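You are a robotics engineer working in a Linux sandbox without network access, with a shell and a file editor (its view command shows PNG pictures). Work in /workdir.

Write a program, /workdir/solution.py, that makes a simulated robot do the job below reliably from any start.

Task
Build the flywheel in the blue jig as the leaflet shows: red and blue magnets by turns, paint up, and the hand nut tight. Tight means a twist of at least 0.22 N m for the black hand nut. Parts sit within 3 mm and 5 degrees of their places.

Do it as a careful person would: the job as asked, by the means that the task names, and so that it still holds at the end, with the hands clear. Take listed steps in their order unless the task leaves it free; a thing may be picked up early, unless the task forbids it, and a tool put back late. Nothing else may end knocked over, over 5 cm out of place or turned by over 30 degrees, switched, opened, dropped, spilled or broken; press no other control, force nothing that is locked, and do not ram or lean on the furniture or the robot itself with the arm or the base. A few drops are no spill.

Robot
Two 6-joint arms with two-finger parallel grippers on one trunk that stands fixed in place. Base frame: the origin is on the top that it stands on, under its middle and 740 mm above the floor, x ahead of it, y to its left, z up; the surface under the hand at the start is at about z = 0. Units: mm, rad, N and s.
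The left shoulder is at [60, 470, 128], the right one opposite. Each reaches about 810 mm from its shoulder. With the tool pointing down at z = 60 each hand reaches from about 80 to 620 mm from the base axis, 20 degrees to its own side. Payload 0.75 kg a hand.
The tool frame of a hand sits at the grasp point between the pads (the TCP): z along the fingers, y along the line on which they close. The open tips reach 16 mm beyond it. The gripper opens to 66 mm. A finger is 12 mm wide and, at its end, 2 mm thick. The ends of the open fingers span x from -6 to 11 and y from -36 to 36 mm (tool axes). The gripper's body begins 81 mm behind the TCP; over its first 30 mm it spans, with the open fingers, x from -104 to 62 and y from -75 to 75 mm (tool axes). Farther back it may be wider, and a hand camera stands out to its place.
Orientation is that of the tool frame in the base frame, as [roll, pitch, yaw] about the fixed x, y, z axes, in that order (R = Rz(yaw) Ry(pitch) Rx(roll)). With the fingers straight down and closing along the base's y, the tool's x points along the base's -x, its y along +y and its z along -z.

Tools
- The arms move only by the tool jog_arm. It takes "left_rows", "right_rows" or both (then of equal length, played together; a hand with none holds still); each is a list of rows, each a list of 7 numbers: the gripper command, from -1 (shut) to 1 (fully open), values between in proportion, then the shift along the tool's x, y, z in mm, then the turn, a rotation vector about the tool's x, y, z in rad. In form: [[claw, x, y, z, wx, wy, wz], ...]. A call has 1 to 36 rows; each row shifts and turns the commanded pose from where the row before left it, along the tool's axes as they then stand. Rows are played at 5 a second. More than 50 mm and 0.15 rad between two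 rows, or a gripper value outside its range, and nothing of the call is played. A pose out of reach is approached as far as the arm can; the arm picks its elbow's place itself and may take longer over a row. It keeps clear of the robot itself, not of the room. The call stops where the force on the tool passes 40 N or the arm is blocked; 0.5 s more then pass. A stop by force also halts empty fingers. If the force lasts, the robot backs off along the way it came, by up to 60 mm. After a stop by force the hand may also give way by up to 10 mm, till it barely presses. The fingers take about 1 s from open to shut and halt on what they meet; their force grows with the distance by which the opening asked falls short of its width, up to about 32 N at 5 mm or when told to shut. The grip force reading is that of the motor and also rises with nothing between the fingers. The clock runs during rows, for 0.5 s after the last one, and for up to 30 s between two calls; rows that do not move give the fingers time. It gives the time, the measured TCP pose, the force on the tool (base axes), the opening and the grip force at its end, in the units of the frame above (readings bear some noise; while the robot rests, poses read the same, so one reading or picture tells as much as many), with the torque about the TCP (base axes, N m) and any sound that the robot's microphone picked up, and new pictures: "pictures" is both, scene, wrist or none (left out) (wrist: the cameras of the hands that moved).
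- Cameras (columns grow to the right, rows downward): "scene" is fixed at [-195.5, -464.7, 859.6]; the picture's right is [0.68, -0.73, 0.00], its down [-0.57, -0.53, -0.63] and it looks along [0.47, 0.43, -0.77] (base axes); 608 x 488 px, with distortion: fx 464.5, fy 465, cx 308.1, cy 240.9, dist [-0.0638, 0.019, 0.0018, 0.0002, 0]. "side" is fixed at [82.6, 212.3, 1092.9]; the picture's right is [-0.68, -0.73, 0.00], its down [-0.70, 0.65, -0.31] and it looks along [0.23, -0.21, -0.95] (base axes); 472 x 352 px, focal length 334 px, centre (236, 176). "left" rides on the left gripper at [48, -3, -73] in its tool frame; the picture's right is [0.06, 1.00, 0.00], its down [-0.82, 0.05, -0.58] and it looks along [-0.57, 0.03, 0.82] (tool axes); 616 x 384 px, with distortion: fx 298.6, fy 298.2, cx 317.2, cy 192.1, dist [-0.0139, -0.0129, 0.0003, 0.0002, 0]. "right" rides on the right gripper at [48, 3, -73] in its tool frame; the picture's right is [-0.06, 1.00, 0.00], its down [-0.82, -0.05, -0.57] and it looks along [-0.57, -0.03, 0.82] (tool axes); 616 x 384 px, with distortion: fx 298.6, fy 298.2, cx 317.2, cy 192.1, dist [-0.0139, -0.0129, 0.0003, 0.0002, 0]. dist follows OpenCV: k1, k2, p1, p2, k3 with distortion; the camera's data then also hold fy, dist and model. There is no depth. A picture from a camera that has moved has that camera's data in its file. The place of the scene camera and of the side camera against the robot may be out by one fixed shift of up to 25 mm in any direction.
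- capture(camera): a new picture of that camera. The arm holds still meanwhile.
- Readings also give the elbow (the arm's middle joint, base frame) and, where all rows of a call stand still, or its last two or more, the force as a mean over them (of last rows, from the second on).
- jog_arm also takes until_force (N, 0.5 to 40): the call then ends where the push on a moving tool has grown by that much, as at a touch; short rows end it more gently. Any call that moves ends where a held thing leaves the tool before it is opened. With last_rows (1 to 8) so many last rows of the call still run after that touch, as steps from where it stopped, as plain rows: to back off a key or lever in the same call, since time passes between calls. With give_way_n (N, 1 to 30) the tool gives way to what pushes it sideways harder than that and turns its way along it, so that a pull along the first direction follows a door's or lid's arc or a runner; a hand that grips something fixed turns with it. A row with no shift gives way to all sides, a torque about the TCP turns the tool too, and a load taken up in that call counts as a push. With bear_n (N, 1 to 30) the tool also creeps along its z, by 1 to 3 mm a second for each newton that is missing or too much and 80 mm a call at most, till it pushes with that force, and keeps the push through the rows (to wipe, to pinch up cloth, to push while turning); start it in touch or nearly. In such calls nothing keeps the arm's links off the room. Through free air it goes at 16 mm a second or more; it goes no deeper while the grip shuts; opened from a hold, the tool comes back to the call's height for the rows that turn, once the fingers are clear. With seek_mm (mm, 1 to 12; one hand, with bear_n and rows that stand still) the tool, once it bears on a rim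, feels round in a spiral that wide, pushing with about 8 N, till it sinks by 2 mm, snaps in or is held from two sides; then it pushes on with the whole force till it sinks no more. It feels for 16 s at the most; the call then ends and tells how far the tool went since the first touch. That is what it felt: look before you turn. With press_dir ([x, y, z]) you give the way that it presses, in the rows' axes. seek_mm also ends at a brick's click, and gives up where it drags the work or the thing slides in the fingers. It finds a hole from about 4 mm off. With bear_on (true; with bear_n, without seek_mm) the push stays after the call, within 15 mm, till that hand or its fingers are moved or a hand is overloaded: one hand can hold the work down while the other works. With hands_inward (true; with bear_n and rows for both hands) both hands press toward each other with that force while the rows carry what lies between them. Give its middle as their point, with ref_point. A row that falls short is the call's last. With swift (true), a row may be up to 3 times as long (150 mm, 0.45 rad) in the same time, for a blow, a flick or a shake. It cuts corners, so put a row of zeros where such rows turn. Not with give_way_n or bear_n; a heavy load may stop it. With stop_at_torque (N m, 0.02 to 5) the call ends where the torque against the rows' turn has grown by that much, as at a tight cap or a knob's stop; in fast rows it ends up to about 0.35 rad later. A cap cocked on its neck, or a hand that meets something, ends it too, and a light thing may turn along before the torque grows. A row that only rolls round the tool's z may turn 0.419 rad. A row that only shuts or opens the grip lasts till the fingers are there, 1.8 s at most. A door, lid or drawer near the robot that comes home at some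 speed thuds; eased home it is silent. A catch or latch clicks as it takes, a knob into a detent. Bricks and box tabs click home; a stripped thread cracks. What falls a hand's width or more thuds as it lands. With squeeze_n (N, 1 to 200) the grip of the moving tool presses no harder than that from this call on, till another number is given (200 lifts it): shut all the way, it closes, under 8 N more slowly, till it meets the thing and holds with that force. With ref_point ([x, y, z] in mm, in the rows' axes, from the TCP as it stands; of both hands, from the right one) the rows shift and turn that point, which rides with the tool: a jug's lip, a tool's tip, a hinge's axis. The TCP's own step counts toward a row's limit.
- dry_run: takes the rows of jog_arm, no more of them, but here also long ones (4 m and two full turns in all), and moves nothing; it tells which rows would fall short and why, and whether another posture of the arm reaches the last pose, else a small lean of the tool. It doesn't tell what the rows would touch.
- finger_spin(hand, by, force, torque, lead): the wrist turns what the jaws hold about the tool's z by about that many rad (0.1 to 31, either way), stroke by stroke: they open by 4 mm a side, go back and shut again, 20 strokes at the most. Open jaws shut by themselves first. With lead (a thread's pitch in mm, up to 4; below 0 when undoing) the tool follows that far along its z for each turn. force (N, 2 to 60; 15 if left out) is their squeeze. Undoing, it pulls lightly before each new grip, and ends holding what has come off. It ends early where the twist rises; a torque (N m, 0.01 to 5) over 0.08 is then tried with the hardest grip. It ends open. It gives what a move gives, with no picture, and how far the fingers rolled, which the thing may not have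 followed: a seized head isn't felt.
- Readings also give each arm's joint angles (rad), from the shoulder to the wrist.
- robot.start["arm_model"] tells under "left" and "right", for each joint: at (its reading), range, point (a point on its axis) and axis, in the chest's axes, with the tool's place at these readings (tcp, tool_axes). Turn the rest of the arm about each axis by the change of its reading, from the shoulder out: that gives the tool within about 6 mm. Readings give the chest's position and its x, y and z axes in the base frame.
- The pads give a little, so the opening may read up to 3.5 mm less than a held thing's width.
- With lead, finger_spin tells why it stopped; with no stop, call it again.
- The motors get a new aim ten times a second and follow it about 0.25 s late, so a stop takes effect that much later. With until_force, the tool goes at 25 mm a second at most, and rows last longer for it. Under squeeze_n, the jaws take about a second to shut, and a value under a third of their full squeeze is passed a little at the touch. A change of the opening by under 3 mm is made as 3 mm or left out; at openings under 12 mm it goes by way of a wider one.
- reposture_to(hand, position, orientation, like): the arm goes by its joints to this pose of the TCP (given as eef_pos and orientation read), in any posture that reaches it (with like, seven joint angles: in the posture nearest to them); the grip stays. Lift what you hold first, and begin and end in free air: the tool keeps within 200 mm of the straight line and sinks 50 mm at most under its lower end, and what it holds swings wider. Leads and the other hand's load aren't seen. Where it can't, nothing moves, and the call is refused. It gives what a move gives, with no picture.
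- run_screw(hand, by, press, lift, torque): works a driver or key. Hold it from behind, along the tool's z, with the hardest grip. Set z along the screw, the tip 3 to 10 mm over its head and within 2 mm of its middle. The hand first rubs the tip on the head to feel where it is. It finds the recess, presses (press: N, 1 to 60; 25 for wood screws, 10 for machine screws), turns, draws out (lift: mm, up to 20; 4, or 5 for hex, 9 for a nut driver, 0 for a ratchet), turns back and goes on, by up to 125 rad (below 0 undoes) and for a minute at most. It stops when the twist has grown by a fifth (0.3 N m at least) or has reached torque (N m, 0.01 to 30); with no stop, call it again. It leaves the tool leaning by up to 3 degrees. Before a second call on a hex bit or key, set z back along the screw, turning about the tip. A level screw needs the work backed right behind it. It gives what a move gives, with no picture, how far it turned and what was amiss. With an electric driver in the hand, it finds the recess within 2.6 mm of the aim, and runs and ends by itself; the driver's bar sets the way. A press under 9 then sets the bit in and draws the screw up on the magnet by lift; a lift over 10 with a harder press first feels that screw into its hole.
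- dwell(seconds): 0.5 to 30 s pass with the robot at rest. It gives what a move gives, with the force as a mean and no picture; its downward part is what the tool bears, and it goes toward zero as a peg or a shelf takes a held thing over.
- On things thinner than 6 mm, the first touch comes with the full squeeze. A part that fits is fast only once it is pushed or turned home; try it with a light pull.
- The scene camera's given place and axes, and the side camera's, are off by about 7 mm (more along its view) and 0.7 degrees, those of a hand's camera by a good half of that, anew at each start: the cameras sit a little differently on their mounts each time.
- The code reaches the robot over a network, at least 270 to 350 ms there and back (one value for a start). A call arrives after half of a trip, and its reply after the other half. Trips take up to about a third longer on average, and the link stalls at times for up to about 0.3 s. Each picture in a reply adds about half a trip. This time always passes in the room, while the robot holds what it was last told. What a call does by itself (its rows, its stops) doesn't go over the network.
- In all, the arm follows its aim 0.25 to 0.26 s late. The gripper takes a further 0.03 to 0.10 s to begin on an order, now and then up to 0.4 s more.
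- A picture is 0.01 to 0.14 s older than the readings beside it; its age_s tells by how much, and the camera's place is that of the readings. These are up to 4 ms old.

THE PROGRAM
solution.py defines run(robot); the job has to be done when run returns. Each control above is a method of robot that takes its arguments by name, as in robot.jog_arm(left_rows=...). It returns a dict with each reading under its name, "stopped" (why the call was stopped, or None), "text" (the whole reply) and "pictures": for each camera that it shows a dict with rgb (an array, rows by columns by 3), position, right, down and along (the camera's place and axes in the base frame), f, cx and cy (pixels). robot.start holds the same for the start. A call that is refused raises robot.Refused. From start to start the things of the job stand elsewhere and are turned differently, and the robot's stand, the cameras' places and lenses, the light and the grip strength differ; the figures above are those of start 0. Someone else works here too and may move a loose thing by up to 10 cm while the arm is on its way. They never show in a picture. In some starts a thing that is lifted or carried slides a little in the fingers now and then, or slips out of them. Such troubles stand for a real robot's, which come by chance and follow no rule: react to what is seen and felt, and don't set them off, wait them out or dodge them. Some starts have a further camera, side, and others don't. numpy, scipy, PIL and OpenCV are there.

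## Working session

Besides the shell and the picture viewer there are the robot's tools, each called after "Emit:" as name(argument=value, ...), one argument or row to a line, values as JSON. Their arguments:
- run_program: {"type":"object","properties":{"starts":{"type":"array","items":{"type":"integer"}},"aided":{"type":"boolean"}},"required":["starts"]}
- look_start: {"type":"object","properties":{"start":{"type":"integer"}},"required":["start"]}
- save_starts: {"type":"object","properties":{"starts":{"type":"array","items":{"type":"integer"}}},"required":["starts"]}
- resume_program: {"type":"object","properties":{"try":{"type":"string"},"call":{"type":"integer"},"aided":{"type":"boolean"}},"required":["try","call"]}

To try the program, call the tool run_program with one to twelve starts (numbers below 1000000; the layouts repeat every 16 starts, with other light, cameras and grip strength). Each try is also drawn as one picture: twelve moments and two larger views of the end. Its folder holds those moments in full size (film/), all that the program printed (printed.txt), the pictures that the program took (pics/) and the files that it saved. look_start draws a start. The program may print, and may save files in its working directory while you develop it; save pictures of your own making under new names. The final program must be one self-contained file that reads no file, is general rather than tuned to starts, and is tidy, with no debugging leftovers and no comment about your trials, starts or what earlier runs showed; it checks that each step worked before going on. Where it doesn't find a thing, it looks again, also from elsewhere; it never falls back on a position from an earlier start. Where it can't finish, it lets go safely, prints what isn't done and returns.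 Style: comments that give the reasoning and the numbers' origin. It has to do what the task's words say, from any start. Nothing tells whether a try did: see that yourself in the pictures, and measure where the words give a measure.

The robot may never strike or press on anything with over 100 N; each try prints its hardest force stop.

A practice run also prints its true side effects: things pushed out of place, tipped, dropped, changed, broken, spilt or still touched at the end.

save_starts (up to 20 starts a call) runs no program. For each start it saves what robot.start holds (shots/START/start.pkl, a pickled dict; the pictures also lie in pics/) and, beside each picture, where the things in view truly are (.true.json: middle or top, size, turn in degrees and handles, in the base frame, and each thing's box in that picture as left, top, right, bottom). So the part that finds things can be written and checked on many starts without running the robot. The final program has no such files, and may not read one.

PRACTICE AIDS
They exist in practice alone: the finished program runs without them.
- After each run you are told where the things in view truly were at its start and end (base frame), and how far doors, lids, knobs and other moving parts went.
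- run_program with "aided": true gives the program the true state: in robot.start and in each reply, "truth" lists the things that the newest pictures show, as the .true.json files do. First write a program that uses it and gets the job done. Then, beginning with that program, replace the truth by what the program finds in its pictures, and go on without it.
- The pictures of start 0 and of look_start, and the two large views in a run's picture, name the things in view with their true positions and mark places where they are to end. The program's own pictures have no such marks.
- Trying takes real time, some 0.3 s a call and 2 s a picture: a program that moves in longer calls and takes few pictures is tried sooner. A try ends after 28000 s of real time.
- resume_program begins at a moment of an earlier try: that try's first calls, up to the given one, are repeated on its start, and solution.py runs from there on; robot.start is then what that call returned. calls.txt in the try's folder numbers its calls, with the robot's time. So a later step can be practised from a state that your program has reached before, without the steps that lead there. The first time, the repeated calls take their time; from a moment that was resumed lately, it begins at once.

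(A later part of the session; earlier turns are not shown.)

```bash
cd /workdir; cat src/i_job.py
```

```text
# --------------------------------------------------------------------- job

# Paces in mm a row: an empty hand, a laden one, near things, and into a fit.
BRISK, LADEN, NEAR, GENTLE = 46, 32, 14, 6
# Where a part is tried, aside of where its fit seems to be (mm): the fits' mouths catch it from about 1 mm off.
PECKS = [(0, 0), (0, 0), (1.2, 0), (-1.2, 0), (0, 1.2), (0, -1.2)]


class Worker:
    """Moves and looks with one arm at a time, while the other waits out of the way."""

    def __init__(self, robot):
        self.robot, self.rig = robot, Rig(robot)
        self.bench = Bench(self.rig.calibration)
        self.planner = Planner(self.rig.calibration, self.bench)
        self.hand, self.held, self.parked = "left", None, set()

    @property
    def arm(self):
        return self.rig.arms[self.hand]

    def tool(self):
        return self.rig.tool(self.hand)

    def move(self, poses, pace, **options):
        self.rig.straight(self.hand, poses, pace, **options)

    def travel(self, goal, opening=None, look=False):
        points = swept_points(max(self.arm.opening, opening or 0), self.held)
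        path = self.planner.route(self.hand, self.tool(), goal, points)
        self.parked.discard(self.hand)
        self.rig.follow(self.hand, path, LADEN if self.held else BRISK, opening, look)

    def park(self):
        """Before its own shoulder a hand is beyond the other's reach."""
        if self.hand not in self.parked:
            self.travel(shift(*SHOULDER[self.hand][:2]) @ shift(240, 0, 200) @ downward(0, 0), FULL_OPENING)
            self.parked.add(self.hand)

    def use(self, hand):
        if hand != self.hand:
            self.park()
            self.hand = hand

    def look_at(self, point, distance, like=None, but=None):
        tool = self.planner.view_pose(self.hand, point, distance, self.tool() if like is None else like, but)
        if tool is None:
            raise Trouble("there is no place to look from")
        self.travel(tool, FULL_OPENING, look=True)
        return self.rig.view

    def sweep(self, hand, points, weights, height, least):
        """Yields views of the table, each time the one that shows most of the weighted points for the way
        to it, till none shows `least`. What has been seen loses its weight."""
        self.use(hand)
        picture, tools = self.rig.look(hand).picture, self.planner.lookouts(hand, height)
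        cameras = tools @ self.rig.calibration.mount(hand)
        local = apply(inverse(cameras), points)
        uv = picture.pixels(local)
        # A rivet can be made out from up to 130 mm farther than straight below the camera.
        shown = (picture.inside(uv, 20) & (sample(cv2.erode(picture.free, np.ones((25, 25))), uv) > 0)
                 & (norm(local) < height + 200) & (local[..., 2] > 0))
        joints = self.rig.calibration.joints(hand, tools)
        while True:
            gains = shown @ weights
            best = (gains / (1.5 + (abs(joints - self.arm.q) * (2, 2, 2, 1, 1, 1)).max(1))).argmax()
            if gains[best] < least:
                return
            try:
                self.travel(tools[best], FULL_OPENING, look=True)
                weights[shown[best]] *= .5 * self.bench.hidden(points[shown[best]], cameras[best, :3, 3]) + .03
                yield self.rig.view
            except Trouble:
                pass
            shown[best] = False


class Surveyor(Worker):
    """Finds the jig, calibrates the arms on it and finds the parts."""

    def find_jig(self):
        pictures = self.robot.start["pictures"]
        for hand in SIDE:
            if not self.rig.place_camera(hand, pictures[hand]):
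                self.use(hand)
                self.park()
                self.rig.place_camera(hand, self.rig.look(hand).data)
        fixed = [name for name in ("scene", "side") if name in pictures]
        support, pose = max((self.bench.spot_jig(Picture(pictures[name])) for name in fixed), key=lambda f: f[0])
        if support < .6:
            for hand in SIDE:
                self.use(hand)
                self.park()
            support, pose = max((self.bench.spot_jig(Picture(self.robot.capture(camera=name)["pictures"][name]))
                                 for name in fixed), key=lambda f: f[0])
        if support < .5:
            raise Trouble("the jig wasn't found")
        self.bench.add_fixture("jig", JIG, pose)

    def calibrate(self, hand, turns_and_pitches):
        """Views of the jig with the wrist turned and pitched in several ways tell the joints' errors apart."""
        self.use(hand)
        views, good = [], 0
        for turn, pitch in np.array(turns_and_pitches) * DEG:
            middle = apply(self.bench.jig(), JIG.middle)
            bearing = np.arctan2(*(middle - SHOULDER[hand])[1::-1])
            views.append(self.look_at(middle, 210, downward(bearing + turn, pitch)))
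            good += self.bench.measure(views[-1], "jig")
        if good < 2:
            raise Trouble(f"the {hand} arm couldn't be calibrated")
        return views

    def table_points(self):
        points = apply(self.bench.jig(), grid(*(np.arange(*ends, 30) for ends in AREA.T), [10]))
        return points[clearance(shift(*points.T), np.zeros((1, 4)), self.bench.furniture(), -50) > 0]

    def survey(self):
        bench = self.bench
        self.find_jig()
        views = self.calibrate("right", [(0, -5), (50, 25), (110, 0), (-40, 20), (-100, 0)])
        for aside in (0, -90, 90):
            if bench.leaflet is None:
                views.append(self.look_at(apply(bench.jig(), (185, aside, 20)), 300, downward(0, 25 * DEG)))
                bench.find_leaflet(views[-1:])
        points = self.table_points()
        weights = np.ones(len(points))
        for hand in ("right", "left"):
            if hand == "left":
                views += self.calibrate("left", [(0, 0), (-60, 10), (60, 10)])
            for view in self.sweep(hand, points, weights, 170, 9):
                bench.measure(view, "jig")
                views.append(view)
            if hand == "right":
                for name, shape in (("magnet rack", MAGNET_RACK), ("rivet rack", RIVET_RACK)):
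                    bench.find_rack(views, name, shape)
                    for view in views if name in bench.fixtures else ():
                        bench.measure(view, name)
                        view.picture.forget()
        self.rig.calibration.fix("jig")
        log("survey", len(views), "views; jig", pose_text(bench.jig()), [(n, pose_text(inverse(bench.jig()) @ p)) for n, p in zip("mr", [p for _, p in bench.racks()])], "leaflet", None if bench.leaflet is None else pose_text(inverse(bench.jig()) @ bench.leaflet))  #DEV
        for kind in KINDS.values():
            bench.scan(views, kind, sum(len(step.seats) for step in STEPS if step.name == kind.name))
        log_parts(self)  #DEV
        dev_examine_all(self)  #DEV

    def search(self, kind, near, radius):
        """Searches the table within about that radius of a point for one more part of the kind."""
        points = self.table_points()
        weights = np.exp(-.5 * (norm(points - near) / radius) ** 4)
        hands = sorted(SIDE, key=lambda hand: norm(SHOULDER[hand] - near) - 200 * (hand == self.hand))
        for hand in hands:
            if weights.sum() > 6:
                for view in self.sweep(hand, points, weights, 130, 1.5):
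                    for part in self.bench.scan([view], kind, 1, thorough=True):
                        log("  found", kind.name, "%.2f" % part.likeness, pose_text(part.pose))  #DEV
                        return True
        return False

    def refit(self, view, part, poses, reach, turn):
        """The best fit of a loose part from these poses. Far from the jig the calibration may be out by
        some mm in height, which the apparent size of all but the smallest parts shows."""
        shape = part.kind.shape
        sighting = view.update().sighting(shape, self.bench.screens(part.middle(), part))
        pose = sighting.search(poses, reach)[0][1]
        large = shape.radius > 30
        poses = [shift(z=z) @ pose for z in ((-3, 0, 3) if large else (0,))]
        fit = sighting.best(poses, 4, spread(2, 2 if large else 1, 1, turn))
        if turn > 2:
            fit.pose = part.kind.turned(sighting, fit.pose)
        log("   fit", part.kind.name, "%.2f %.2f %.2f" % (fit.likeness, fit.support, fit.seen), pose_text(fit.pose), pose_text(difference(part.pose, fit.pose, shape.middle)))  #DEV
        snap("fit " + part.kind.name, sighting, fit.pose)  #DEV
        return fit

    def examine(self, view, part):
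        """Fits a loose part anew in a close view; returns whether it is there."""
        kind, fits = part.kind, []
        for attitude in (None, *kind.tumbled):
            poses = self.bench.standings(kind, part.middle(), attitude) + [part.pose] * (attitude is None)
            fits.append(self.refit(view, part, poses, 14 + .2 * kind.shape.radius, 6))
            if fits[-1].likeness * fits[-1].support > .45:
                break
        fit = max(fits, key=lambda f: f.likeness * f.support)
        if fit.likeness * fit.support < .22:
            return False
        part.pose, part.likeness = fit.pose, 1 + fit.likeness
        return True


class Handler(Surveyor):
    """Takes parts up and puts them down."""

    def feel(self, first=False):
        """Measures the held part in the newest picture. It may have slid, or swung about the pads. But what
        lies behind it has edges too, so only a clearly better fit counts as a change."""
        held, shape = self.held, self.held.kind.shape
        sighting = self.rig.view.update().in_hand(shape, self.bench.screens(apply(self.tool(), held.middle())))
        loose = np.array([1, .3, 1, 4 * DEG, 3 * DEG, 3 * DEG])
        fit = sighting.refine(held.pose, loose if first else loose / 2, self.gripped, COARSE[3:])
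        changed = first
        if first or fit.support < held.likeness - .1:
            pads, large = shift(PAD_MIDDLE, 0, TIP - 3), shape.radius > 30
            angles = grid(range(-12, 13, 4), (-6, -3, 0, 3, 6) if large else [0])
            if fit.support < .4:
                angles = np.vstack([angles, grid([*range(-80, -12, 6), *range(18, 81, 6)], [0])])
            other = sighting.best([pads @ rot(1, a) @ rot(0, b) @ inverse(pads) @ held.pose for a, b in angles * DEG], 4, loose)
            log("    searched %.2f vs %.2f" % (other.support, fit.support), level=2)  #DEV
            if other.support > fit.support + (.06 if large else .18):
                fit, changed = other, True
        log("   feel %.2f %.2f" % (fit.support, fit.seen), pose_text(difference(held.pose, fit.pose, shape.middle)), "*" * changed)  #DEV
        snap("feel " + held.kind.name, sighting, fit.pose)  #DEV
        if fit.support > .35:
            held.pose = fit.pose
            if changed:
                self.gripped, held.likeness = fit.pose, fit.support

    def pick(self, part, plan):
        kind = part.kind
        grasp = part.pose @ plan.grip
        tips = apply(grasp, hand_points(plan.opening))[:, 2].min()
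        rise = part.corners()[:, 2].max() + 10 - tips
        self.travel(shift(z=rise) @ grasp, plan.opening, look=True)
        fit = self.refit(self.rig.view, part, [part.pose], 5, 2)
        if fit.likeness * fit.support < .15:
            raise Trouble(f"the {kind.name} has gone")
        part.pose = fit.pose
        grasp = part.pose @ plan.grip
        self.move([shift(z=rise - 4) @ grasp, grasp], NEAR)
        miss = difference(self.tool(), grasp, (0, 0, TIP))[:3]
        if norm(miss) > 4:
            raise Trouble("the fingers met something")
        if norm(miss) > 1.3:
            self.move(grasp, NEAR)
        before = self.tool()  #DEV
        width = self.rig.grip(self.hand, 0)
        log("   grip %.1f of %.1f" % (width, plan.hold.width), "off", pose_text(difference(np.eye(4), inverse(grasp) @ before, (0, 0, TIP))), "moved", pose_text(difference(np.eye(4), inverse(before) @ self.tool(), (0, 0, TIP))))  #DEV
        # The pads give, so the opening may read up to 3.5 mm short.
        if not max(plan.hold.width - 4, .8) < width < plan.hold.width + 3:
            raise Trouble(f"the fingers didn't close on the {kind.name}")
        # The pads centre the part along their closing line.
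        in_hand = inverse(self.tool()) @ part.pose
        in_hand = shift(y=(inverse(plan.grip) - in_hand)[1] @ np.r_[plan.grip[:3, 3], 1]) @ in_hand
        self.bench.loose.remove(part)
        self.held, self.gripped = Part(kind, in_hand, tries=part.tries, hold=plan.hold), in_hand
        self.arm.load = [(5, self.held.middle(), kind.mass)]
        self.move(shift(z=28) @ self.tool(), NEAR, look=True)
        self.feel(first=True)

    def withdraw(self):
        """Rises straight up till the hand, with its fingers open, and its load are over all that is near."""
        tool, points = self.tool(), swept_points(FULL_OPENING, self.held)
        tops = [apply(pose, shape.corners)[:, 2].max() for shape, pose in self.bench.obstacles()
                if shape.distance(apply(inverse(pose), tool[:3, 3] * (1, 1, 0) + UP)) < 40]
        level = min(max(tops, default=0), STUD_TOP + 15) + 12
        self.rig.follow(self.hand, self.planner.raised(self.hand, tool, points, max(level, 40)), NEAR)

    def release(self):
        opening, self.held = self.held.hold.width + RELEASE + .5, None
        self.rig.grip(self.hand, opening, relax=True)
        self.withdraw()

    def aim(self, pose):
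        """The tool's pose that puts the held part there."""
        return pose @ inverse(self.held.pose)

    def put_down(self, pose):
        held = self.held
        self.travel(self.aim(shift(z=15) @ pose), look=True)
        self.feel()
        # Aiming a little too low makes sure that the part stands before it is let go.
        self.move([self.aim(shift(z=z) @ pose) for z in (8, -2)], GENTLE, touching=True)
        log("   put down", pose_text(difference(pose, self.tool() @ held.pose)))  #DEV
        self.bench.loose.append(Part(held.kind, shift(*(self.tool() @ held.pose - pose)[:2, 3]) @ pose, 2, held.tries))
        self.release()

    def lay_down(self):
        """Puts the held part on a free place as it hangs in the fingers."""
        held = self.held
        for spot in self.planner.free_spots([self.hand], held.kind.shape.bound + 15):
            bearing = np.arctan2(*(spot - SHOULDER[self.hand])[1::-1])
            pose = downward(bearing, 0) @ held.pose
            points = np.vstack([apply(pose, held.kind.shape.corners), apply(downward(bearing, 0), hand_points(0))])
            return self.put_down(shift(*(spot - apply(pose, held.kind.shape.middle))[:2], 1 - points[:, 2].min()) @ pose)
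        raise Defeat(f"there is no room to put the {held.kind.name} down")


class Builder(Handler):
    """Follows the leaflet."""

    def sight_jig(self, view=None):
        """Where the jig is by the newest picture, for the arm as it stands now."""
        view = self.rig.view
        screens = [(self.held.kind.shape, view.update().tool @ self.held.pose)] if self.held else []
        sighting, fit = self.bench.sight(view, "jig", screens)
        log("   jig %.2f %.2f" % (fit.support, fit.seen), pose_text(difference(self.bench.jig(), fit.pose, (0, 0, 45))))  #DEV
        snap("jig", sighting, fit.pose)  #DEV
        return fit.pose if fit.support > .4 else self.bench.jig()

    def misplacement(self, seat):
        """Measures both the held part and the seat; returns where the seat is, and the part's nudge from it."""
        self.feel()
        place = self.sight_jig() @ seat
        log("   over", pose_text(difference(place, self.tool() @ self.held.pose)))  #DEV
        return place, difference(place, self.tool() @ self.held.pose)

    def release_height(self, place):
        """How far over its seat the held part is when the fingers can go no deeper."""
        heights = np.arange(0, self.held.kind.entry - 2, .5)
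        rooms = clearance(self.aim(shift(z=heights) @ place), swept_points(self.held.hold.width + RELEASE),
                          [(shape, self.bench.jig() @ pose) for shape, pose in self.bench.assembly()])
        return heights[np.argmax(rooms >= min(1, rooms.max()))]

    def insert(self, seat):
        """Brings the held part into the mouth of its fit. Where it sits up on the edge, it is lifted and
        tried a little aside. Returns where the seat is."""
        kind = self.held.kind
        self.travel(self.aim(self.bench.jig() @ shift(z=kind.hover) @ seat), look=True)
        place, miss = self.misplacement(seat)
        for aside in PECKS:
            for _ in range(3):
                heights = max(miss[2] - 4, kind.entry + 4), kind.entry + 4
                self.move([self.aim(shift(z=z) @ place) for z in heights], NEAR, look=True)
                place, miss = self.misplacement(seat)
                if norm(miss[:2]) < 1.5 and norm(miss[3:]) < 1.5 * DEG:
                    break
            inside = max(kind.entry - 5, 0)
            self.move([self.aim(shift(*aside, z) @ place) for z in (kind.entry + 2, inside)], GENTLE, touching=True, look=True)
            self.feel()
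            miss = difference(place, self.tool() @ self.held.pose)
            log("   entered", pose_text(miss), "of", inside)  #DEV
            if miss[2] < inside + 2.5:
                return shift(*aside) @ place
        raise Trouble(f"the {kind.name} won't go in")

    def set_in(self, seat, nominal):
        kind, tries = self.held.kind, self.held.tries
        place = self.insert(seat)
        if kind.name == "nut":
            return self.screw_on(seat, nominal)
        height = self.release_height(place)
        self.move(self.aim(shift(z=height or -1) @ place), GENTLE, touching=True)
        log("   down", pose_text(difference(place, self.tool() @ self.held.pose)), "of", height)  #DEV
        self.bench.seated.append(Part(kind, seat, tries=tries, seat=nominal))
        self.release()

    def screw_on(self, seat, nominal):
        kind, self.held = self.held.kind, None
        self.bench.seated.append(Part(kind, seat, seat=nominal))
        for _ in range(5):
            reply = self.rig.spin(self.hand, by=31, force=20, torque=.35, lead=1.25)
            log(reply["text"], pose_text(inverse(self.bench.jig()) @ self.tool()))  #DEV
            if reply["stopped"]:
                break
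        self.rig.grip(self.hand, 50)
        self.withdraw()

    def check(self, part):
        """Looks at a part that has been set in; returns its fit, in the jig's frame."""
        bench, kind = self.bench, part.kind
        middle = apply(bench.jig(), part.middle())
        view = self.look_at(middle, 135 + kind.shape.radius, but=part)
        bench.seated.remove(part)
        _, jig = bench.sight(view, "jig", [(kind.shape, bench.jig() @ part.pose)])
        sighting = Sighting(view.picture, inverse(jig.pose) @ view.picture.pose, kind.shape, bench.assembly())
        bench.seated.append(part)
        fit = sighting.best([shift(z=z) @ part.pose for z in np.arange(0, kind.entry + 2, 2)], 1.5, spread(.5, 2, 1.5, 3))
        log("   check jig %.2f" % jig.support, pose_text(difference(bench.jig(), jig.pose, (0, 0, 45))), "part %.2f %.2f %.2f" % (fit.likeness, fit.support, fit.seen), pose_text(difference(part.seat, fit.pose)))  #DEV
        snap("check " + kind.name, sighting, fit.pose)  #DEV
        return fit

    def settle(self, part):
        fit = self.check(part)
        part.checked = True
        if fit.support > .5:
            part.pose = shift(*fit.pose[:2, 3], part.seat[2, 3]) @ rot(2, heading(fit.pose))

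    def free_seats(self, step):
        """The step's free seats in each turn that fits: as the leaflet has them, and as the guide really offers them."""
        taken = [part.seat for part in self.bench.seated if part.kind.name == step.name]
        free = [seat for seat in step.seats if all(norm((seat - other)[:3, 3]) > 1 for other in taken)]
        free = free[:max(DEV_LIMITS.get(step.name, 99) - len(taken), 0)]  #DEV
        nominal = (np.reshape(free, (-1, 1, 4, 4)) @ turns(KINDS[step.name].symmetry)).reshape(-1, 4, 4)
        for guide in self.bench.seated:
            if guide.kind.name == step.guide:
                offset = guide.pose @ inverse(guide.seat)
                return nominal, shift(*offset[:2, 3]) @ rot(2, heading(offset)) @ nominal
        return nominal, nominal

    def seating(self, part, seats, hands):
        """The best plan that takes a part straight into a seat, or None."""
        kind = part.kind
        order = np.arange(len(seats)) // kind.symmetry * (.6 if kind.name == "rivet" else 0)
        plans = [self.planner.plan(hand, part, self.bench.jig() @ shift(z=kind.drop) @ seats, order, True) for hand in hands]
        return min((plan for plan in plans if plan), key=lambda plan: plan.cost + (plan.hand == "left"), default=None)

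    def staging(self, part, seats, hands):
        """The best plan that stands a part on the table, where a new grip can take it into a seat, or None."""
        kind, found = part.kind, []
        for hand in hands:
            for spot in self.planner.free_spots({hand, "right"}, norm(kind.shape.corners[:, :2]).max(), part):
                poses = shift(*spot) @ turns(18)
                plan = self.planner.plan(hand, part, poses, np.zeros(len(poses)), False)
                if plan:
                    plan.spot, pose = poses[plan.goal], part.pose
                    staged = Part(kind, plan.spot)
                    part.pose = pose if part.hold else plan.spot @ shift(z=-1e3)  # it is no longer in its own way
                    onward = self.seating(staged, seats, SIDE)
                    part.pose = pose
                    if onward:
                        plan.cost += onward.cost
                        found.append(plan)
                if sum(plan.hand == hand for plan in found) > 1:
                    break
        return min(found, key=lambda plan: plan.cost, default=None)

    def choose(self, part, seats, hands):
        """The plan for a part, or None. A detour has to be much easier than the straight way."""
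        direct = self.seating(part, seats, hands)
        if direct and direct.cost < 7 + 3 * part.tries:
            return direct
        detour = self.staging(part, seats, hands)
        return detour if detour and (not direct or detour.cost < direct.cost - 2 - 3 * part.tries) else direct

    def fetch(self, step):
        """Takes up a part for the step, if it is where it was last seen."""
        kind, bench = KINDS[step.name], self.bench
        if not any(part.kind is kind for part in bench.loose):
            bench.mistaken = []
            if not self.search(kind, bench.jig()[:3, 3], 600):
                raise Defeat(f"no {kind.name} was found")
        part = max((part for part in bench.loose if part.kind is kind), key=lambda p: p.likeness - p.tries / 3)
        seats, hands = self.free_seats(step)[1], sorted(SIDE, key=lambda hand: norm(SHOULDER[hand] - part.middle()))
        plan = self.choose(part, seats, hands)
        log("PART", kind.name, pose_text(part.pose), plan and (plan.hand, round(float(plan.cost), 1)))  #DEV
        self.use(plan.hand if plan else hands[0])
        view = self.look_at(part.middle(), 135 + kind.shape.radius, part.pose @ plan.grip if plan else None, part)
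        if not self.examine(view, part):
            bench.loose.remove(part)
            bench.mistaken.append(part)
            self.search(kind, part.middle(), 120)
            return
        plan = self.choose(part, seats, [self.hand])
        part.tries += 1
        if not plan:
            raise Trouble(f"the {kind.name} can't be reached")
        log("   plan cost %.1f" % plan.cost, "lean %.0f" % (180 - tilt(part.pose @ plan.grip) / DEG), "opening", plan.opening, "goal", plan.goal if plan.spot is None else pose_text(plan.spot))  #DEV
        self.pick(part, plan)

    def deliver(self, step):
        """Sets the held part in, or puts it down for a better grip."""
        nominal, seats = self.free_seats(step)
        plan = self.choose(self.held, seats, [self.hand])
        log("   deliver", plan and ("cost %.1f" % plan.cost, pose_text(seats[plan.goal]) if plan.spot is None else "spot " + pose_text(plan.spot)))  #DEV
        if not plan:
            self.lay_down()
        elif plan.spot is None:
            self.set_in(seats[plan.goal], nominal[plan.goal])
        else:
            self.put_down(plan.spot)

    def recover(self):
        """Gets the hand clear after a trouble, and keeps hold of the part if it is still there."""
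        held = self.held
        if held and self.rig.grip(self.hand, 0) < max(held.hold.width - 4, .8):
            self.held, self.arm.load = None, []
            self.withdraw()
            self.search(held.kind, self.tool()[:3, 3] * (1, 1, 0), 120)
        else:
            if not held and not self.arm.asked:
                self.rig.grip(self.hand, self.arm.opening + 2 * RELEASE, relax=True)
            self.withdraw()

    def advance(self, step):
        """Does the next thing that the step needs. Returns whether the step was done already."""
        unchecked = [part for part in self.bench.seated if not part.checked]
        if self.held:
            self.deliver(step)
        elif unchecked:
            self.settle(unchecked[0])
        elif len(self.free_seats(step)[0]):
            self.fetch(step)
        else:
            return True
        return False

    def build(self):
        for step in STEPS:
            troubled = False
            for _ in range(8 * len(step.seats) + 12):
                dev_checkpoint(self, troubled)  #DEV
                try:
                    if troubled:
                        troubled = False
                        self.recover()
                    elif self.advance(step):
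                        break
                except Trouble as trouble:
                    dev_trouble(trouble)  #DEV
                    troubled = True
            else:
                raise Defeat(f"the {step.name} isn't in")


def run(robot):
    robot = dev_wrap(robot)  #DEV
    builder = Builder(robot)
    try:
        if not dev_resume(builder):  #DEV
            builder.survey()  #DEV
        builder.survey()  #FINAL
        builder.build()
        print("The flywheel is built.")
    except (Trouble, Defeat) as trouble:
        print("Not done:", trouble)
    builder.park()
    dev_end(builder)  #DEV
```

```bash
cd /workdir; cat src/a_geometry.py src/b_shapes.py
```

```text
"""Builds the flywheel in the blue jig.

The arms are soft and their readings are degrees off, while the parts fit with
under half a millimetre of play. So everything is measured with the hand
cameras, by fitting edge models of the parts, and the same fits calibrate the
arms as the work goes on. Each part is found, looked at, gripped, measured in
the fingers, set in, and checked in its seat before the next is begun.

Units are mm and rad. A pose is a 4 x 4 matrix; most functions take stacks.
"""
from copy import copy
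from dataclasses import dataclass
from functools import cached_property

import cv2
import numpy as np
from scipy.linalg import block_diag
from scipy.spatial.transform import Rotation

DEG = np.pi / 180
UP = np.array([0., 0., 1.])


# ---------------------------------------------------------------- geometry

def rot(axis, angle):
    """Turn about the x (0), y (1) or z (2) axis."""
    angle = np.asarray(angle, float)
    M = np.tile(np.eye(4), angle.shape + (1, 1))
    i, j = (axis + 1) % 3, (axis + 2) % 3
    M[..., i, i] = M[..., j, j] = np.cos(angle)
    M[..., j, i] = np.sin(angle)
    M[..., i, j] = -M[..., j, i]
    return M


def shift(x=0., y=0., z=0.):
    p = np.stack(np.broadcast_arrays(x, y, z), -1)
    M = np.tile(np.eye(4), p.shape[:-1] + (1, 1))
    M[..., :3, 3] = p
    return M


def inverse(M):
    out = M.copy()
    out[..., :3, :3] = M[..., :3, :3].swapaxes(-1, -2)
    out[..., :3, 3:] = -out[..., :3, :3] @ M[..., :3, 3:]
    return out


def apply(M, points):
    """Points (3 or n x 3) carried by a pose or by each of a stack of poses."""
    points = np.asarray(points, float)
    if points.ndim == 1:
        return M[..., :3, :3] @ points + M[..., :3, 3]
    return points @ M[..., :3, :3].swapaxes(-1, -2) + M[..., None, :3, 3]


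def norm(v):
    return np.linalg.norm(v, axis=-1)


def unit(v):
    return v / (norm(v)[..., None] + 1e-12)


def nudged(M, d, about=(0, 0, 0)):
    """M shifted by d[:3] and turned by d[3:], in outer axes, about its own point `about`."""
    out = np.eye(4)
    out[:3, :3] = Rotation.from_rotvec(d[3:]).as_matrix() @ M[:3, :3]
    out[:3, 3] = apply(M, about) + d[:3] - out[:3, :3] @ about
    return out


def difference(A, B, about=(0, 0, 0)):
    """The nudge that takes A to B."""
    turn = Rotation.from_matrix(B[..., :3, :3] @ A[..., :3, :3].swapaxes(-1, -2))
    return np.concatenate([apply(B, about) - apply(A, about), turn.as_rotvec()], -1)


def tilt(M):
    return np.arccos(np.clip(M[..., 2, 2], -1, 1))


def heading(M):
    """Turn about the vertical of a pose that is roughly upright."""
    return np.arctan2(M[..., 1, 0] - M[..., 0, 1], M[..., 0, 0] + M[..., 1, 1])


def wrapped(angle, period=2 * np.pi):
    return (angle + period / 2) % period - period / 2


def spread(across, along, lean, turn):
    """Standard deviations of a pose: across and along z (mm), lean and turn about z (degrees)."""
    return np.array([across, across, along, lean * DEG, lean * DEG, turn * DEG], float)


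def grid(*axes):
    return np.stack(np.meshgrid(*axes, indexing="ij"), -1).reshape(-1, len(axes))


def downward(yaw, pitch):
    """Tool turned fingers down; with yaw 0 its camera looks ahead, and pitch lifts the tips ahead."""
    return rot(2, yaw) @ rot(1, np.pi - np.asarray(pitch))


# -------------------------------------------------------------- kinematics
# Link lengths and joint ranges are those of robot.start["arm_model"].

SIDE = {"left": 1, "right": -1}
SHOULDER = {hand: np.array([60., 470. * side, 128.]) for hand, side in SIDE.items()}
AXES = (2, 1, 1, 2, 1, 2)
LINKS = shift(*np.array([[0, 0, 0], [0, 0, 0], [59.55, 0, 300], [0, 0, 200], [0, 0, 100], [0, 0, 200]]).T)
UPPER_ARM, ELBOW_OFFSET = np.hypot(59.55, 300), np.arctan2(59.55, 300)
FOREARM, HAND_LENGTH = 300., 200.
# The wrist's pitch is kept positive and off its singularity, so that there is one posture per pose.
JOINT_LOW = np.array([-3.054, -1.815, ELBOW_OFFSET + .1, -1.9, .15, -3.054])
JOINT_HIGH = np.array([3.054, 1.222, 3.107, 1.9, 2.199, 3.054])


def joint_frames(hand, q):
    """The frame of each joint, from the shoulder out. The last is the tool's."""
    M, frames = shift(*SHOULDER[hand]), []
    for j in range(6):
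        M = M @ LINKS[j] @ rot(AXES[j], q[..., j])
        frames.append(M)
    return np.stack(frames, -3)


def forward(hand, q):
    return joint_frames(hand, q)[..., 5, :, :]


def two_links(r, z):
    """Shoulder and elbow angles, elbow up, for a wrist r out and z up from the shoulder."""
    bend = np.arccos(np.clip((r * r + z * z - UPPER_ARM ** 2 - FOREARM ** 2) / (2 * UPPER_ARM * FOREARM), -1, 1))
    lead = np.arctan2(FOREARM * np.sin(bend), UPPER_ARM + FOREARM * np.cos(bend))
    return np.arctan2(r, z) - lead - ELBOW_OFFSET, bend + ELBOW_OFFSET


def solve_joints(hand, M):
    wrist = M[..., :3, 3] - HAND_LENGTH * M[..., :3, 2] - SHOULDER[hand]
    q1 = np.arctan2(wrist[..., 1], wrist[..., 0])
    q2, q3 = two_links(norm(wrist[..., :2]), wrist[..., 2])
    W = rot(1, -q2 - q3) @ rot(2, -q1) @ M
    return np.stack([q1, q2, q3, np.arctan2(W[..., 1, 2], W[..., 0, 2]), tilt(W),
                     np.arctan2(W[..., 2, 1], -W[..., 2, 0])], -1)


def joint_margin(q):
    """How far the joints are from their limits; negative where the pose is out of reach."""
    return np.minimum(q - JOINT_LOW, JOINT_HIGH - q).min(-1)


def to_polar(q):
    """Joints as wrist bearing, radius and height plus three hand angles. Moves that are
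    straight in these keep the hand upright and in reach, and never wind the wrist."""
    upper, fore = q[..., 1] + ELBOW_OFFSET, q[..., 1] + q[..., 2]
    return np.stack([q[..., 0], UPPER_ARM * np.sin(upper) + FOREARM * np.sin(fore),
                     UPPER_ARM * np.cos(upper) + FOREARM * np.cos(fore),
                     q[..., 3], fore + q[..., 4], q[..., 5]], -1)


def from_polar(c):
    q2, q3 = two_links(c[..., 1], c[..., 2])
    return np.stack([c[..., 0], q2, q3, c[..., 3], c[..., 4] - q2 - q3, c[..., 5]], -1)


# Rough masses (kg) of such an arm's links, each with its joint and its middle in that joint's frame.
MASSES = ((1, (30, 0, 206), .8), (2, (0, 0, 105), .32), (3, (0, 0, 50), .41),
          (4, (0, 0, 40), .11), (5, (-15, 0, -115), .75))


def joint_axes(frames):
    return np.stack([frames[..., j, :3, AXES[j]] for j in range(6)], -2)


def jacobian(hand, q):
    """The tool's nudge for a turn of each joint."""
    frames = joint_frames(hand, q)
    axes = joint_axes(frames)
    return np.c_[np.cross(axes, frames[5, :3, 3] - frames[:, :3, 3]), axes].T


def weight_torques(hand, q, masses=MASSES):
    """What the arm's own weight, or a load, puts on each joint, in N m. Sag and friction grow with it."""
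    frames = joint_frames(hand, q)
    axes, torques = joint_axes(frames), np.zeros(q.shape)
    for link, middle, mass in masses:
        lever = apply(frames[..., link, :, :], middle)[..., None, :] - frames[..., :3, 3]
        turning = lever[..., 0] * axes[..., 1] - lever[..., 1] * axes[..., 0]
        torques += 9.81e-3 * mass * turning * (np.arange(6) <= link)
    return torques


# ------------------------------------------------------------------ shapes
# All sizes were measured by fitting these models to close-ups from several sides.
# A part's origin is the middle of its underside, as it sits in the flywheel.

ANY_RADIUS = (0, 0, -1e4, 1e4)


def tube(r0, r1, z0, z1, x=0., y=0., cuts=()):
    """A solid is up to six planes (normal, offset) and a ring (middle, inner and outer radius)."""
    return [(0, 0, -1, -z0), (0, 0, 1, z1), *cuts], (x, y, r0 or -1e4, r1)


def block(x0, x1, y0, y1, z0, z1, place=np.eye(4)):
    normals = np.vstack([-np.eye(3), np.eye(3)]) @ place[:3, :3].T
    return np.c_[normals, np.array([-x0, -y0, -z0, x1, y1, z1]) + normals @ place[:3, 3]], ANY_RADIUS


def arc(r, z, x=0., y=0., span=(0, 2 * np.pi), step=3.):
    """Edges are rows of a point and the edge's direction there."""
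    n = max(3, round(r * (span[1] - span[0]) / step))
    a = span[0] + (span[1] - span[0]) * (np.arange(n) + .5) / n
    return np.c_[x + r * np.cos(a), y + r * np.sin(a), np.full(n, z), -np.sin(a), np.cos(a), np.zeros(n)]


def line(a, b, step=3.):
    a, b = np.array(a, float), np.array(b, float)
    n = max(2, round(norm(b - a) / step))
    return np.c_[a + np.outer((np.arange(n) + .5) / n, b - a), np.tile(unit(b - a), (n, 1))]


def rectangle(x0, x1, y0, y1, z, step=4.):
    corners = [(x0, y0, z), (x1, y0, z), (x1, y1, z), (x0, y1, z)]
    return np.vstack([line(corners[i - 1], corners[i], step) for i in range(4)])


def carried(M, edges):
    return np.c_[apply(M, edges[:, :3]), edges[:, 3:] @ M[:3, :3].T]


def repeated(edges, n, first=0.):
    return np.vstack([carried(rot(2, first + 2 * np.pi * k / n), edges) for k in range(n)])


class Shape:
    """Solids (for hiding and for collisions), sharp edges, and spots of known colour on the surface. The
    outlines of barrels (r, z0, z1) depend on the eye; so do those of brims (r, z), where a barrel tapers off."""

    def __init__(self, solids, edges=(), barrels=(), spots=None, brims=()):
        self.planes = np.tile([0, 0, 1, 1e4], (len(solids), 6, 1))
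        for planes, (given, _) in zip(self.planes, solids):
            planes[:len(given)] = np.array(given) / norm(np.array(given)[:, :3])[:, None]
        self.rings = np.array([ring for _, ring in solids], float)
        self.edges = np.vstack([np.zeros((0, 6)), *edges])
        self.barrels, self.brims = barrels, brims
        self.spots = {colour: np.array(points, float)[:, :3] for colour, points in (spots or {}).items()}
        points = self.edges[:, :3] if len(self.edges) else np.zeros((1, 3))
        self.corners, self.middle = points, (points.min(0) + points.max(0)) / 2
        self.radius = norm(points - self.middle).max() if len(self.edges) else np.inf

    @cached_property
    def bound(self):
        """The radius of a ball about the middle that holds all of it."""
        return max(self.radius, norm(self.corners - self.middle).max())

    @cached_property
    def filled(self):
        """The same without its bores."""
        shape = copy(self)
        shape.rings = np.c_[self.rings[:, :2], np.full(len(self.rings), -1e4), self.rings[:, 3]]
        return shape

    def marked(self, edges):
        """The same with these edges alone."""
        shape = copy(self)
        shape.edges, shape.barrels, shape.spots = edges, (), {}
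        return shape

    def outline(self, eye):
        edges = [self.edges]
        for r, z0, z1 in self.barrels:
            half = np.arccos(min(r / (norm(eye[:2]) + 1e-9), 1))
            if half > .3:
                side = line((r, 0, z0), (r, 0, z1), max(1.2, r / 12))
                edges += [carried(rot(2, np.arctan2(eye[1], eye[0]) + a), side) for a in (-half, half)]
        if norm(eye[:2]) < .7 * eye[2]:
            edges += [arc(r, z, step=1) for r, z in self.brims]
        return np.vstack(edges)

    def distance(self, points):
        """Lower bound on the distance to the shape; negative inside it."""
        flat = points.reshape(-1, 3)
        best = np.full(len(flat), np.inf)
        for planes, (x, y, r0, r1) in zip(self.planes, self.rings):
            d = (planes[:, :3] @ flat.T - planes[:, 3:]).max(0)
            r = np.hypot(flat[:, 0] - x, flat[:, 1] - y)
            best = np.minimum(best, np.maximum(d, np.maximum(r - r1, r0 - r)))
        return best.reshape(points.shape[:-1])

    def hides(self, points, eye, skin=.12):
        """Whether the shape, less a skin so that it spares its own edges, lies between point and eye."""
        rays = eye - points
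        room = self.planes[..., 3:] - skin - self.planes[..., :3] @ points.T
        rate = self.planes[..., :3] @ rays.T + 1e-9
        t = room / rate
        enter = np.maximum(np.where(rate < 0, t, 0).max(1), 0)
        leave = np.minimum(np.where(rate > 0, t, 1).min(1), 1)
        start = points[:, :2] - self.rings[:, None, :2]
        a, b, c = (rays[:, :2] ** 2).sum(-1) + 1e-9, (start * rays[:, :2]).sum(-1), (start ** 2).sum(-1)
        first, last, least = (np.sqrt(abs(a * t * t + 2 * b * t + c))
                              for t in (enter, leave, np.clip(-b / a, enter, leave)))
        return ((enter < leave) & (least < self.rings[:, 3:] - skin)
                & (np.maximum(first, last) > self.rings[:, 2:3] + skin)).any(0)


def rivet_holes(r, z):
    return repeated(arc(r, z, 27, step=1.8), 6, 30 * DEG)


PLATE_TOP, DISC_TOP, SHAFT_TOP, STUD_TOP = 14., 30., 57., 85.
JIG = Shape(
    [block(-80, 80, -80, 80, 0, PLATE_TOP), tube(0, 59.1, 0, DISC_TOP), tube(0, 12.8, 0, DISC_TOP + 3),
     tube(0, 8.5, 0, SHAFT_TOP - 2), tube(0, 4, 0, STUD_TOP), block(-11.2, 0, -2, 2, 0, DISC_TOP + 21)],
    [rectangle(-79.9, 79.9, -79.9, 79.9, PLATE_TOP, 6), arc(59.1, DISC_TOP, step=4), rivet_holes(3.8, DISC_TOP)],
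    spots={"blue": np.vstack([rectangle(-72, 72, -72, 72, PLATE_TOP, 24), repeated(arc(78, PLATE_TOP, span=(.6, 1), step=10), 4)])})
JIG.corners = np.vstack([JIG.corners, grid([-80, 80], [-80, 80], [0]), (0, 0, STUD_TOP)])

PIN_HOLES = repeated(arc(2.45, 4, 39.2, step=1), 2)
CUP = Shape(
    [tube(52.2, 55.5, 0, 32), tube(53.6, 55, 0, 34), tube(13.4, 55.5, 0, 4)],
    [arc(55.3, 33.3, step=5), arc(55.3, .5, step=6), arc(13.4, 4), rivet_holes(3.4, 4), PIN_HOLES],
    [(55.5, 3, 31)], {"brass": np.vstack([arc(20, 4, step=12), arc(46, 4, step=20), arc(55.5, 17, step=20)])})

KEYWAY = np.vstack([line((-8.8, y, 24), (-11.7, y, 24), .7) for y in (-2.4, 2.4)] + [line((-11.7, -2.2, 24), (-11.7, 2.2, 24), .7)])
HUB = Shape(
    [tube(8.83, 36, 0, 5), tube(8.83, 15.45, 0, 24)],
    [arc(36.2, 5, step=4), arc(36.2, 0, step=5), rivet_holes(3.3, 5), arc(15.45, 24),
     arc(8.83, 24, span=(-2.85, 2.85), step=2), KEYWAY],
    [(15.45, 8, 23)], {"grey": np.vstack([arc(33, 5, step=14), arc(13.5, 24, step=10)])})

RIVET = Shape(
    [tube(0, 5.5, 17, 21.3), tube(0, 4.8, 17, 22), tube(0, 3, 4, 17), tube(0, 1.7, 0, 17)],
    [arc(4.8, 22, step=1.3), arc(5.5, 17, step=1.5), arc(1.7, 0, step=2)],
    [(5.5, 17.3, 21), (3, 4, 17)], brims=[(3, 4)])

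RIB = np.vstack([line((51.5, s, 3), (51.5, s, 21), 4) for s in (-2, 2)]
                + [line((45.5, s, 22), (51.5, s, 22), 1.6) for s in (-2, 2)] + [line((51.5, -1.6, 23), (51.5, 1.6, 23))])
CAGE = Shape(
    [tube(42.6, 44.6, 0, 26), tube(42.6, 51.5, 0, 1.5)]
    + [block(43, 51.5, -2, 2, 0, 22, rot(2, (22.5 + 45 * k) * DEG)) for k in range(8)],
    [arc(51.5, .7, step=5), arc(44.6, 25.5, step=5), arc(42.6, 0, step=5), repeated(RIB, 8, 22.5 * DEG)],
    spots={"green": np.vstack([arc(42.6, 13, step=16), arc(43.6, 26, step=16), repeated(arc(44.6, 13, span=(-.2, .2)), 8),
                               repeated(line((47, 0, 22), (50, 0, 22)), 8, 22.5 * DEG)])})

# A magnet is an arc of the ring that the eight make; its origin is the arc's middle and x points outward.
POCKET_RADIUS, MAGNET_ANGLE = 48.4, 18.55 * DEG


def magnet_shape(colour):
    a, x = MAGNET_ANGLE, -POCKET_RADIUS
    inner, outer = POCKET_RADIUS - 3, POCKET_RADIUS + 3
    edges = [arc(r, z, x, span=(-a, a), step=2.5) for r in (inner, outer) for z in (0, 11, 24)]
    spots = {colour: [arc(POCKET_RADIUS, 24, x, span=(-.9 * a, .9 * a), step=4)], "black": []}
    for name, z in ((colour, 20), (colour, 15), ("black", 7), ("black", 3)):
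        spots[name] += [arc(r, z, x, span=(-.9 * a, .9 * a), step=6) for r in (inner, outer)]
    spots["black"].append(arc(POCKET_RADIUS, 0, x, span=(-.9 * a, .9 * a), step=4))
    for end in (-a, a):
        face = [line((inner, 0, z), (outer, 0, z), 2) for z in (0, 11, 24)]
        face += [line((r, 0, 0), (r, 0, 24), 2.5) for r in (inner, outer)]
        edges.append(carried(shift(x) @ rot(2, end), np.vstack(face)))
    ends = [(-np.sin(a), s * np.cos(a), 0, POCKET_RADIUS * np.sin(a)) for s in (-1, 1)]
    return Shape([tube(inner, outer, 0, 24, x, cuts=ends)], edges, spots={c: np.vstack(p) for c, p in spots.items()})


LINER = Shape(
    [tube(40, 42, 0, 15), tube(40.4, 47.5, 14.5, 16)],
    [arc(47.5, 15.6, step=4), arc(40.4, 16, step=4), arc(40, 0, step=5), arc(41.6, 0, step=5)], [(42, 3, 13)])

BAR_END = np.arcsin(12 / 50.5)
BAR = Shape(
    [tube(4.4, 50.5, 0, 12, cuts=[(0, -1, 0, 12), (0, 1, 0, 12)])],
    [arc(4.4, z, step=1.5) for z in (0, 12)]
    + [repeated(np.vstack([line((-49, 12, z), (49, 12, z), 4), arc(50.5, z, span=(-BAR_END, BAR_END), step=2)]), 2)
       for z in (0, 12)],
    spots={"orange": np.vstack([rectangle(-45, 45, -8, 8, z, 12) for z in (0, 12)] + [rectangle(-49, 49, -12, 12, 6, 12)])})

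# The nut's knob is a disc with six lobes, the first along x, over a brass boss.
NUT_RADIUS = 18.3
NUT = Shape(
    [tube(4.3, 15, 8, 22), tube(4, 8.5, 0, 9)]
    + [block(10, NUT_RADIUS - .3, -4, 4, 8, 22, rot(2, 60 * k * DEG)) for k in range(6)],
    [arc(4.3, 22, step=2), arc(8.5, 0)]
    + [repeated(arc(NUT_RADIUS, z, span=(-13 * DEG, 13 * DEG), step=1.8), 6) for z in (8, 22)]
    + [repeated(arc(6.55, z, 21.55, span=(130 * DEG, 230 * DEG), step=2), 6, 30 * DEG) for z in (8, 22)],
    spots={"black": np.vstack([arc(8, 22, step=8), arc(13, 22, step=8), arc(13, 8, step=8),
                               repeated(line((NUT_RADIUS, 0, 11), (NUT_RADIUS, 0, 19), 4), 6)])})


def rack_shape(half_x, half_y, openings):
    """A tray with a flange at each end that is screwed down in its corners."""
    ends, top = half_x + 17.7, RACK_TOP
    shape = Shape([block(-half_x, half_x, -half_y, half_y, 0, top), block(-ends, ends, -half_y, half_y, 0, FLANGE_TOP)],
                  [rectangle(-half_x, half_x, -half_y, half_y, top, 6), rectangle(-ends, ends, -half_y, half_y, FLANGE_TOP, 8),
                   *openings])
    shape.screws = np.c_[grid([9.5 - ends, ends - 9.5], [9 - half_y, half_y - 9]), np.full(4, FLANGE_TOP + 1)]
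    return shape


RACK_TOP, FLANGE_TOP = 14., 5.
SLOTS, SOCKETS = grid([-63, -21, 21, 63], [-28, 28]), grid([-40, 0, 40], [-18, 18])
MAGNET_RACK = rack_shape(75, 52, [rectangle(x - 4.5, x + 4.5, y - 17.1, y + 17.1, RACK_TOP, 5) for x, y in SLOTS])
RIVET_RACK = rack_shape(52.1, 30, [arc(3.2, RACK_TOP, x, y, step=1.8) for x, y in SOCKETS])


def leaflet_shape(lean=30 * DEG, half=210., height=310.):
    """The board on its wedge; the origin is the middle of its foot, x points away from the reader.
    Its marks are the frame, the panels' lines and the dark blue jigs in the last two panels."""
    board = rot(1, lean)

    def strokes(*corners):
        return carried(board, np.vstack([line((0, *a), (0, *b), 7) for a, b in zip(corners, corners[1:])]))

    edges = [strokes((half, 185), (half, 0), (-half, 0), (-half, 185)), strokes((-5.4, 36), (-68.7, 13.4), (-96.5, 60)),
             strokes((-118, 11.4), (-186.7, 11.4), (-186.7, 80), (-118, 80), (-118, 11.4))]
    edges += [strokes((y, 7), (y, 181)) for y in (-101, 0, 101)] + [strokes((-202, z), (202, z)) for z in (94, 181)]
    blue = np.vstack([grid([0], [-124, -181], [18, 31, 60, 74]), [(0, -20, 37), (0, -64, 22), (0, -78, 41), (0, -88, 57)]])
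    wedge = [(0, 0, -1, 0), (0, 0, 1, height * np.cos(lean)), (1, 0, 0, 190), (0, 1, 0, half), (0, -1, 0, half),
             (-np.cos(lean), 0, np.sin(lean), 0)]
    shape = Shape([(wedge, ANY_RADIUS)], edges, spots={"blue": apply(board, blue)})
    shape.corners = np.vstack([apply(board, grid([0], [-half, half], [0, height])), grid([190], [-half, half], [0])])
    return shape


LEAFLET = leaflet_shape()

# Fingers, in the tool frame: where the pads end, and how the faces slope back from there.
TIP, PAD_NEAR, PAD_FAR, TIP_THICKNESS = 14.6, 9.1, -.9, 1.63
NEAR_SLOPE, FAR_SLOPE, OUTER_SLOPE, INNER_SLOPE = .197, .36, .457, .1
PAD_MIDDLE = (PAD_NEAR + PAD_FAR) / 2
FULL_OPENING = 66.


def finger_point(opening, side, near, outer, back):
    """A point `back` mm from the tip; `near` (the camera's side) and `outer` run from 0 to 1 across the blade."""
    x = near * (PAD_NEAR + NEAR_SLOPE * back) + (1 - near) * (PAD_FAR - FAR_SLOPE * back)
    y = outer * (TIP_THICKNESS + OUTER_SLOPE * back) + (1 - outer) * INNER_SLOPE * back
    return np.stack([x, side * (opening / 2 - .12 + y), TIP - back], -1)


def finger_shape(opening):
    solids, edges, y = [], [], opening / 2 - .12
    for s in (-1, 1):
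        solids.append(([(0, 0, 1, TIP), (0, 0, -1, 66), (1, 0, NEAR_SLOPE, PAD_NEAR + NEAR_SLOPE * TIP),
                        (-1, 0, FAR_SLOPE, FAR_SLOPE * TIP - PAD_FAR), (0, -s, -INNER_SLOPE, -y - INNER_SLOPE * TIP),
                        (0, s, OUTER_SLOPE, y + TIP_THICKNESS + OUTER_SLOPE * TIP)], ANY_RADIUS))
        solids.append(block(-40, 27.5, *sorted((s * (y + 5), s * (y + 60))), -66, -36))  # the finger's root
        edges += [line(finger_point(opening, s, 0, 0, 0), finger_point(opening, s, 1, 0, 0), 1),
                  line(finger_point(opening, s, 0, 0, 0), finger_point(opening, s, 0, 0, 45), 2),
                  line(finger_point(opening, s, 1, 1, 0), finger_point(opening, s, 1, 1, 35), 2)]
    return Shape(solids, edges)


def finger_hulls(opening):
    """Corners of convex bodies round what the camera sees of the fingers: a blade and a root each."""
    for side in (-1, 1):
        yield finger_point(opening, side, *grid([0, 1], [0, 1], [0, 66]).T)
        yield np.vstack([grid([-30, 27.5], side * (opening / 2 + np.array([8, 60])), [-55, -36]),
                         [finger_point(opening, side, near, 1, 28) for near in (0, 1)]])


def hand_points(opening):
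    """Points all over the hand, for collisions. The body's size is that of the robot's description."""
    backs = [0, 2.5, 5, 8, 12, 16, 21, 27, 34, 42, 52, 66]
    blades = finger_point(opening, *grid([-1, 1], [0, .33, .67, 1], [0, 1], backs).T)
    roots = grid([-40, -18, 5, 27.5], np.outer([-1, 1], opening / 2 + np.array([6, 24, 42])).ravel(), [-36, -58])
    body = grid(np.linspace(-104, 62, 8), np.linspace(-75, 75, 7), [-81, -115])
    housings = np.vstack([grid([-135, -80], [-25, 25], [-112, -150]), grid([35, 66], [-22, 22], [-62])])
    wrist = grid([-45, 0, 45], [-45, 0, 45], [-160, -200, -240])
    return np.vstack([blades, roots, body, housings, wrist])
```

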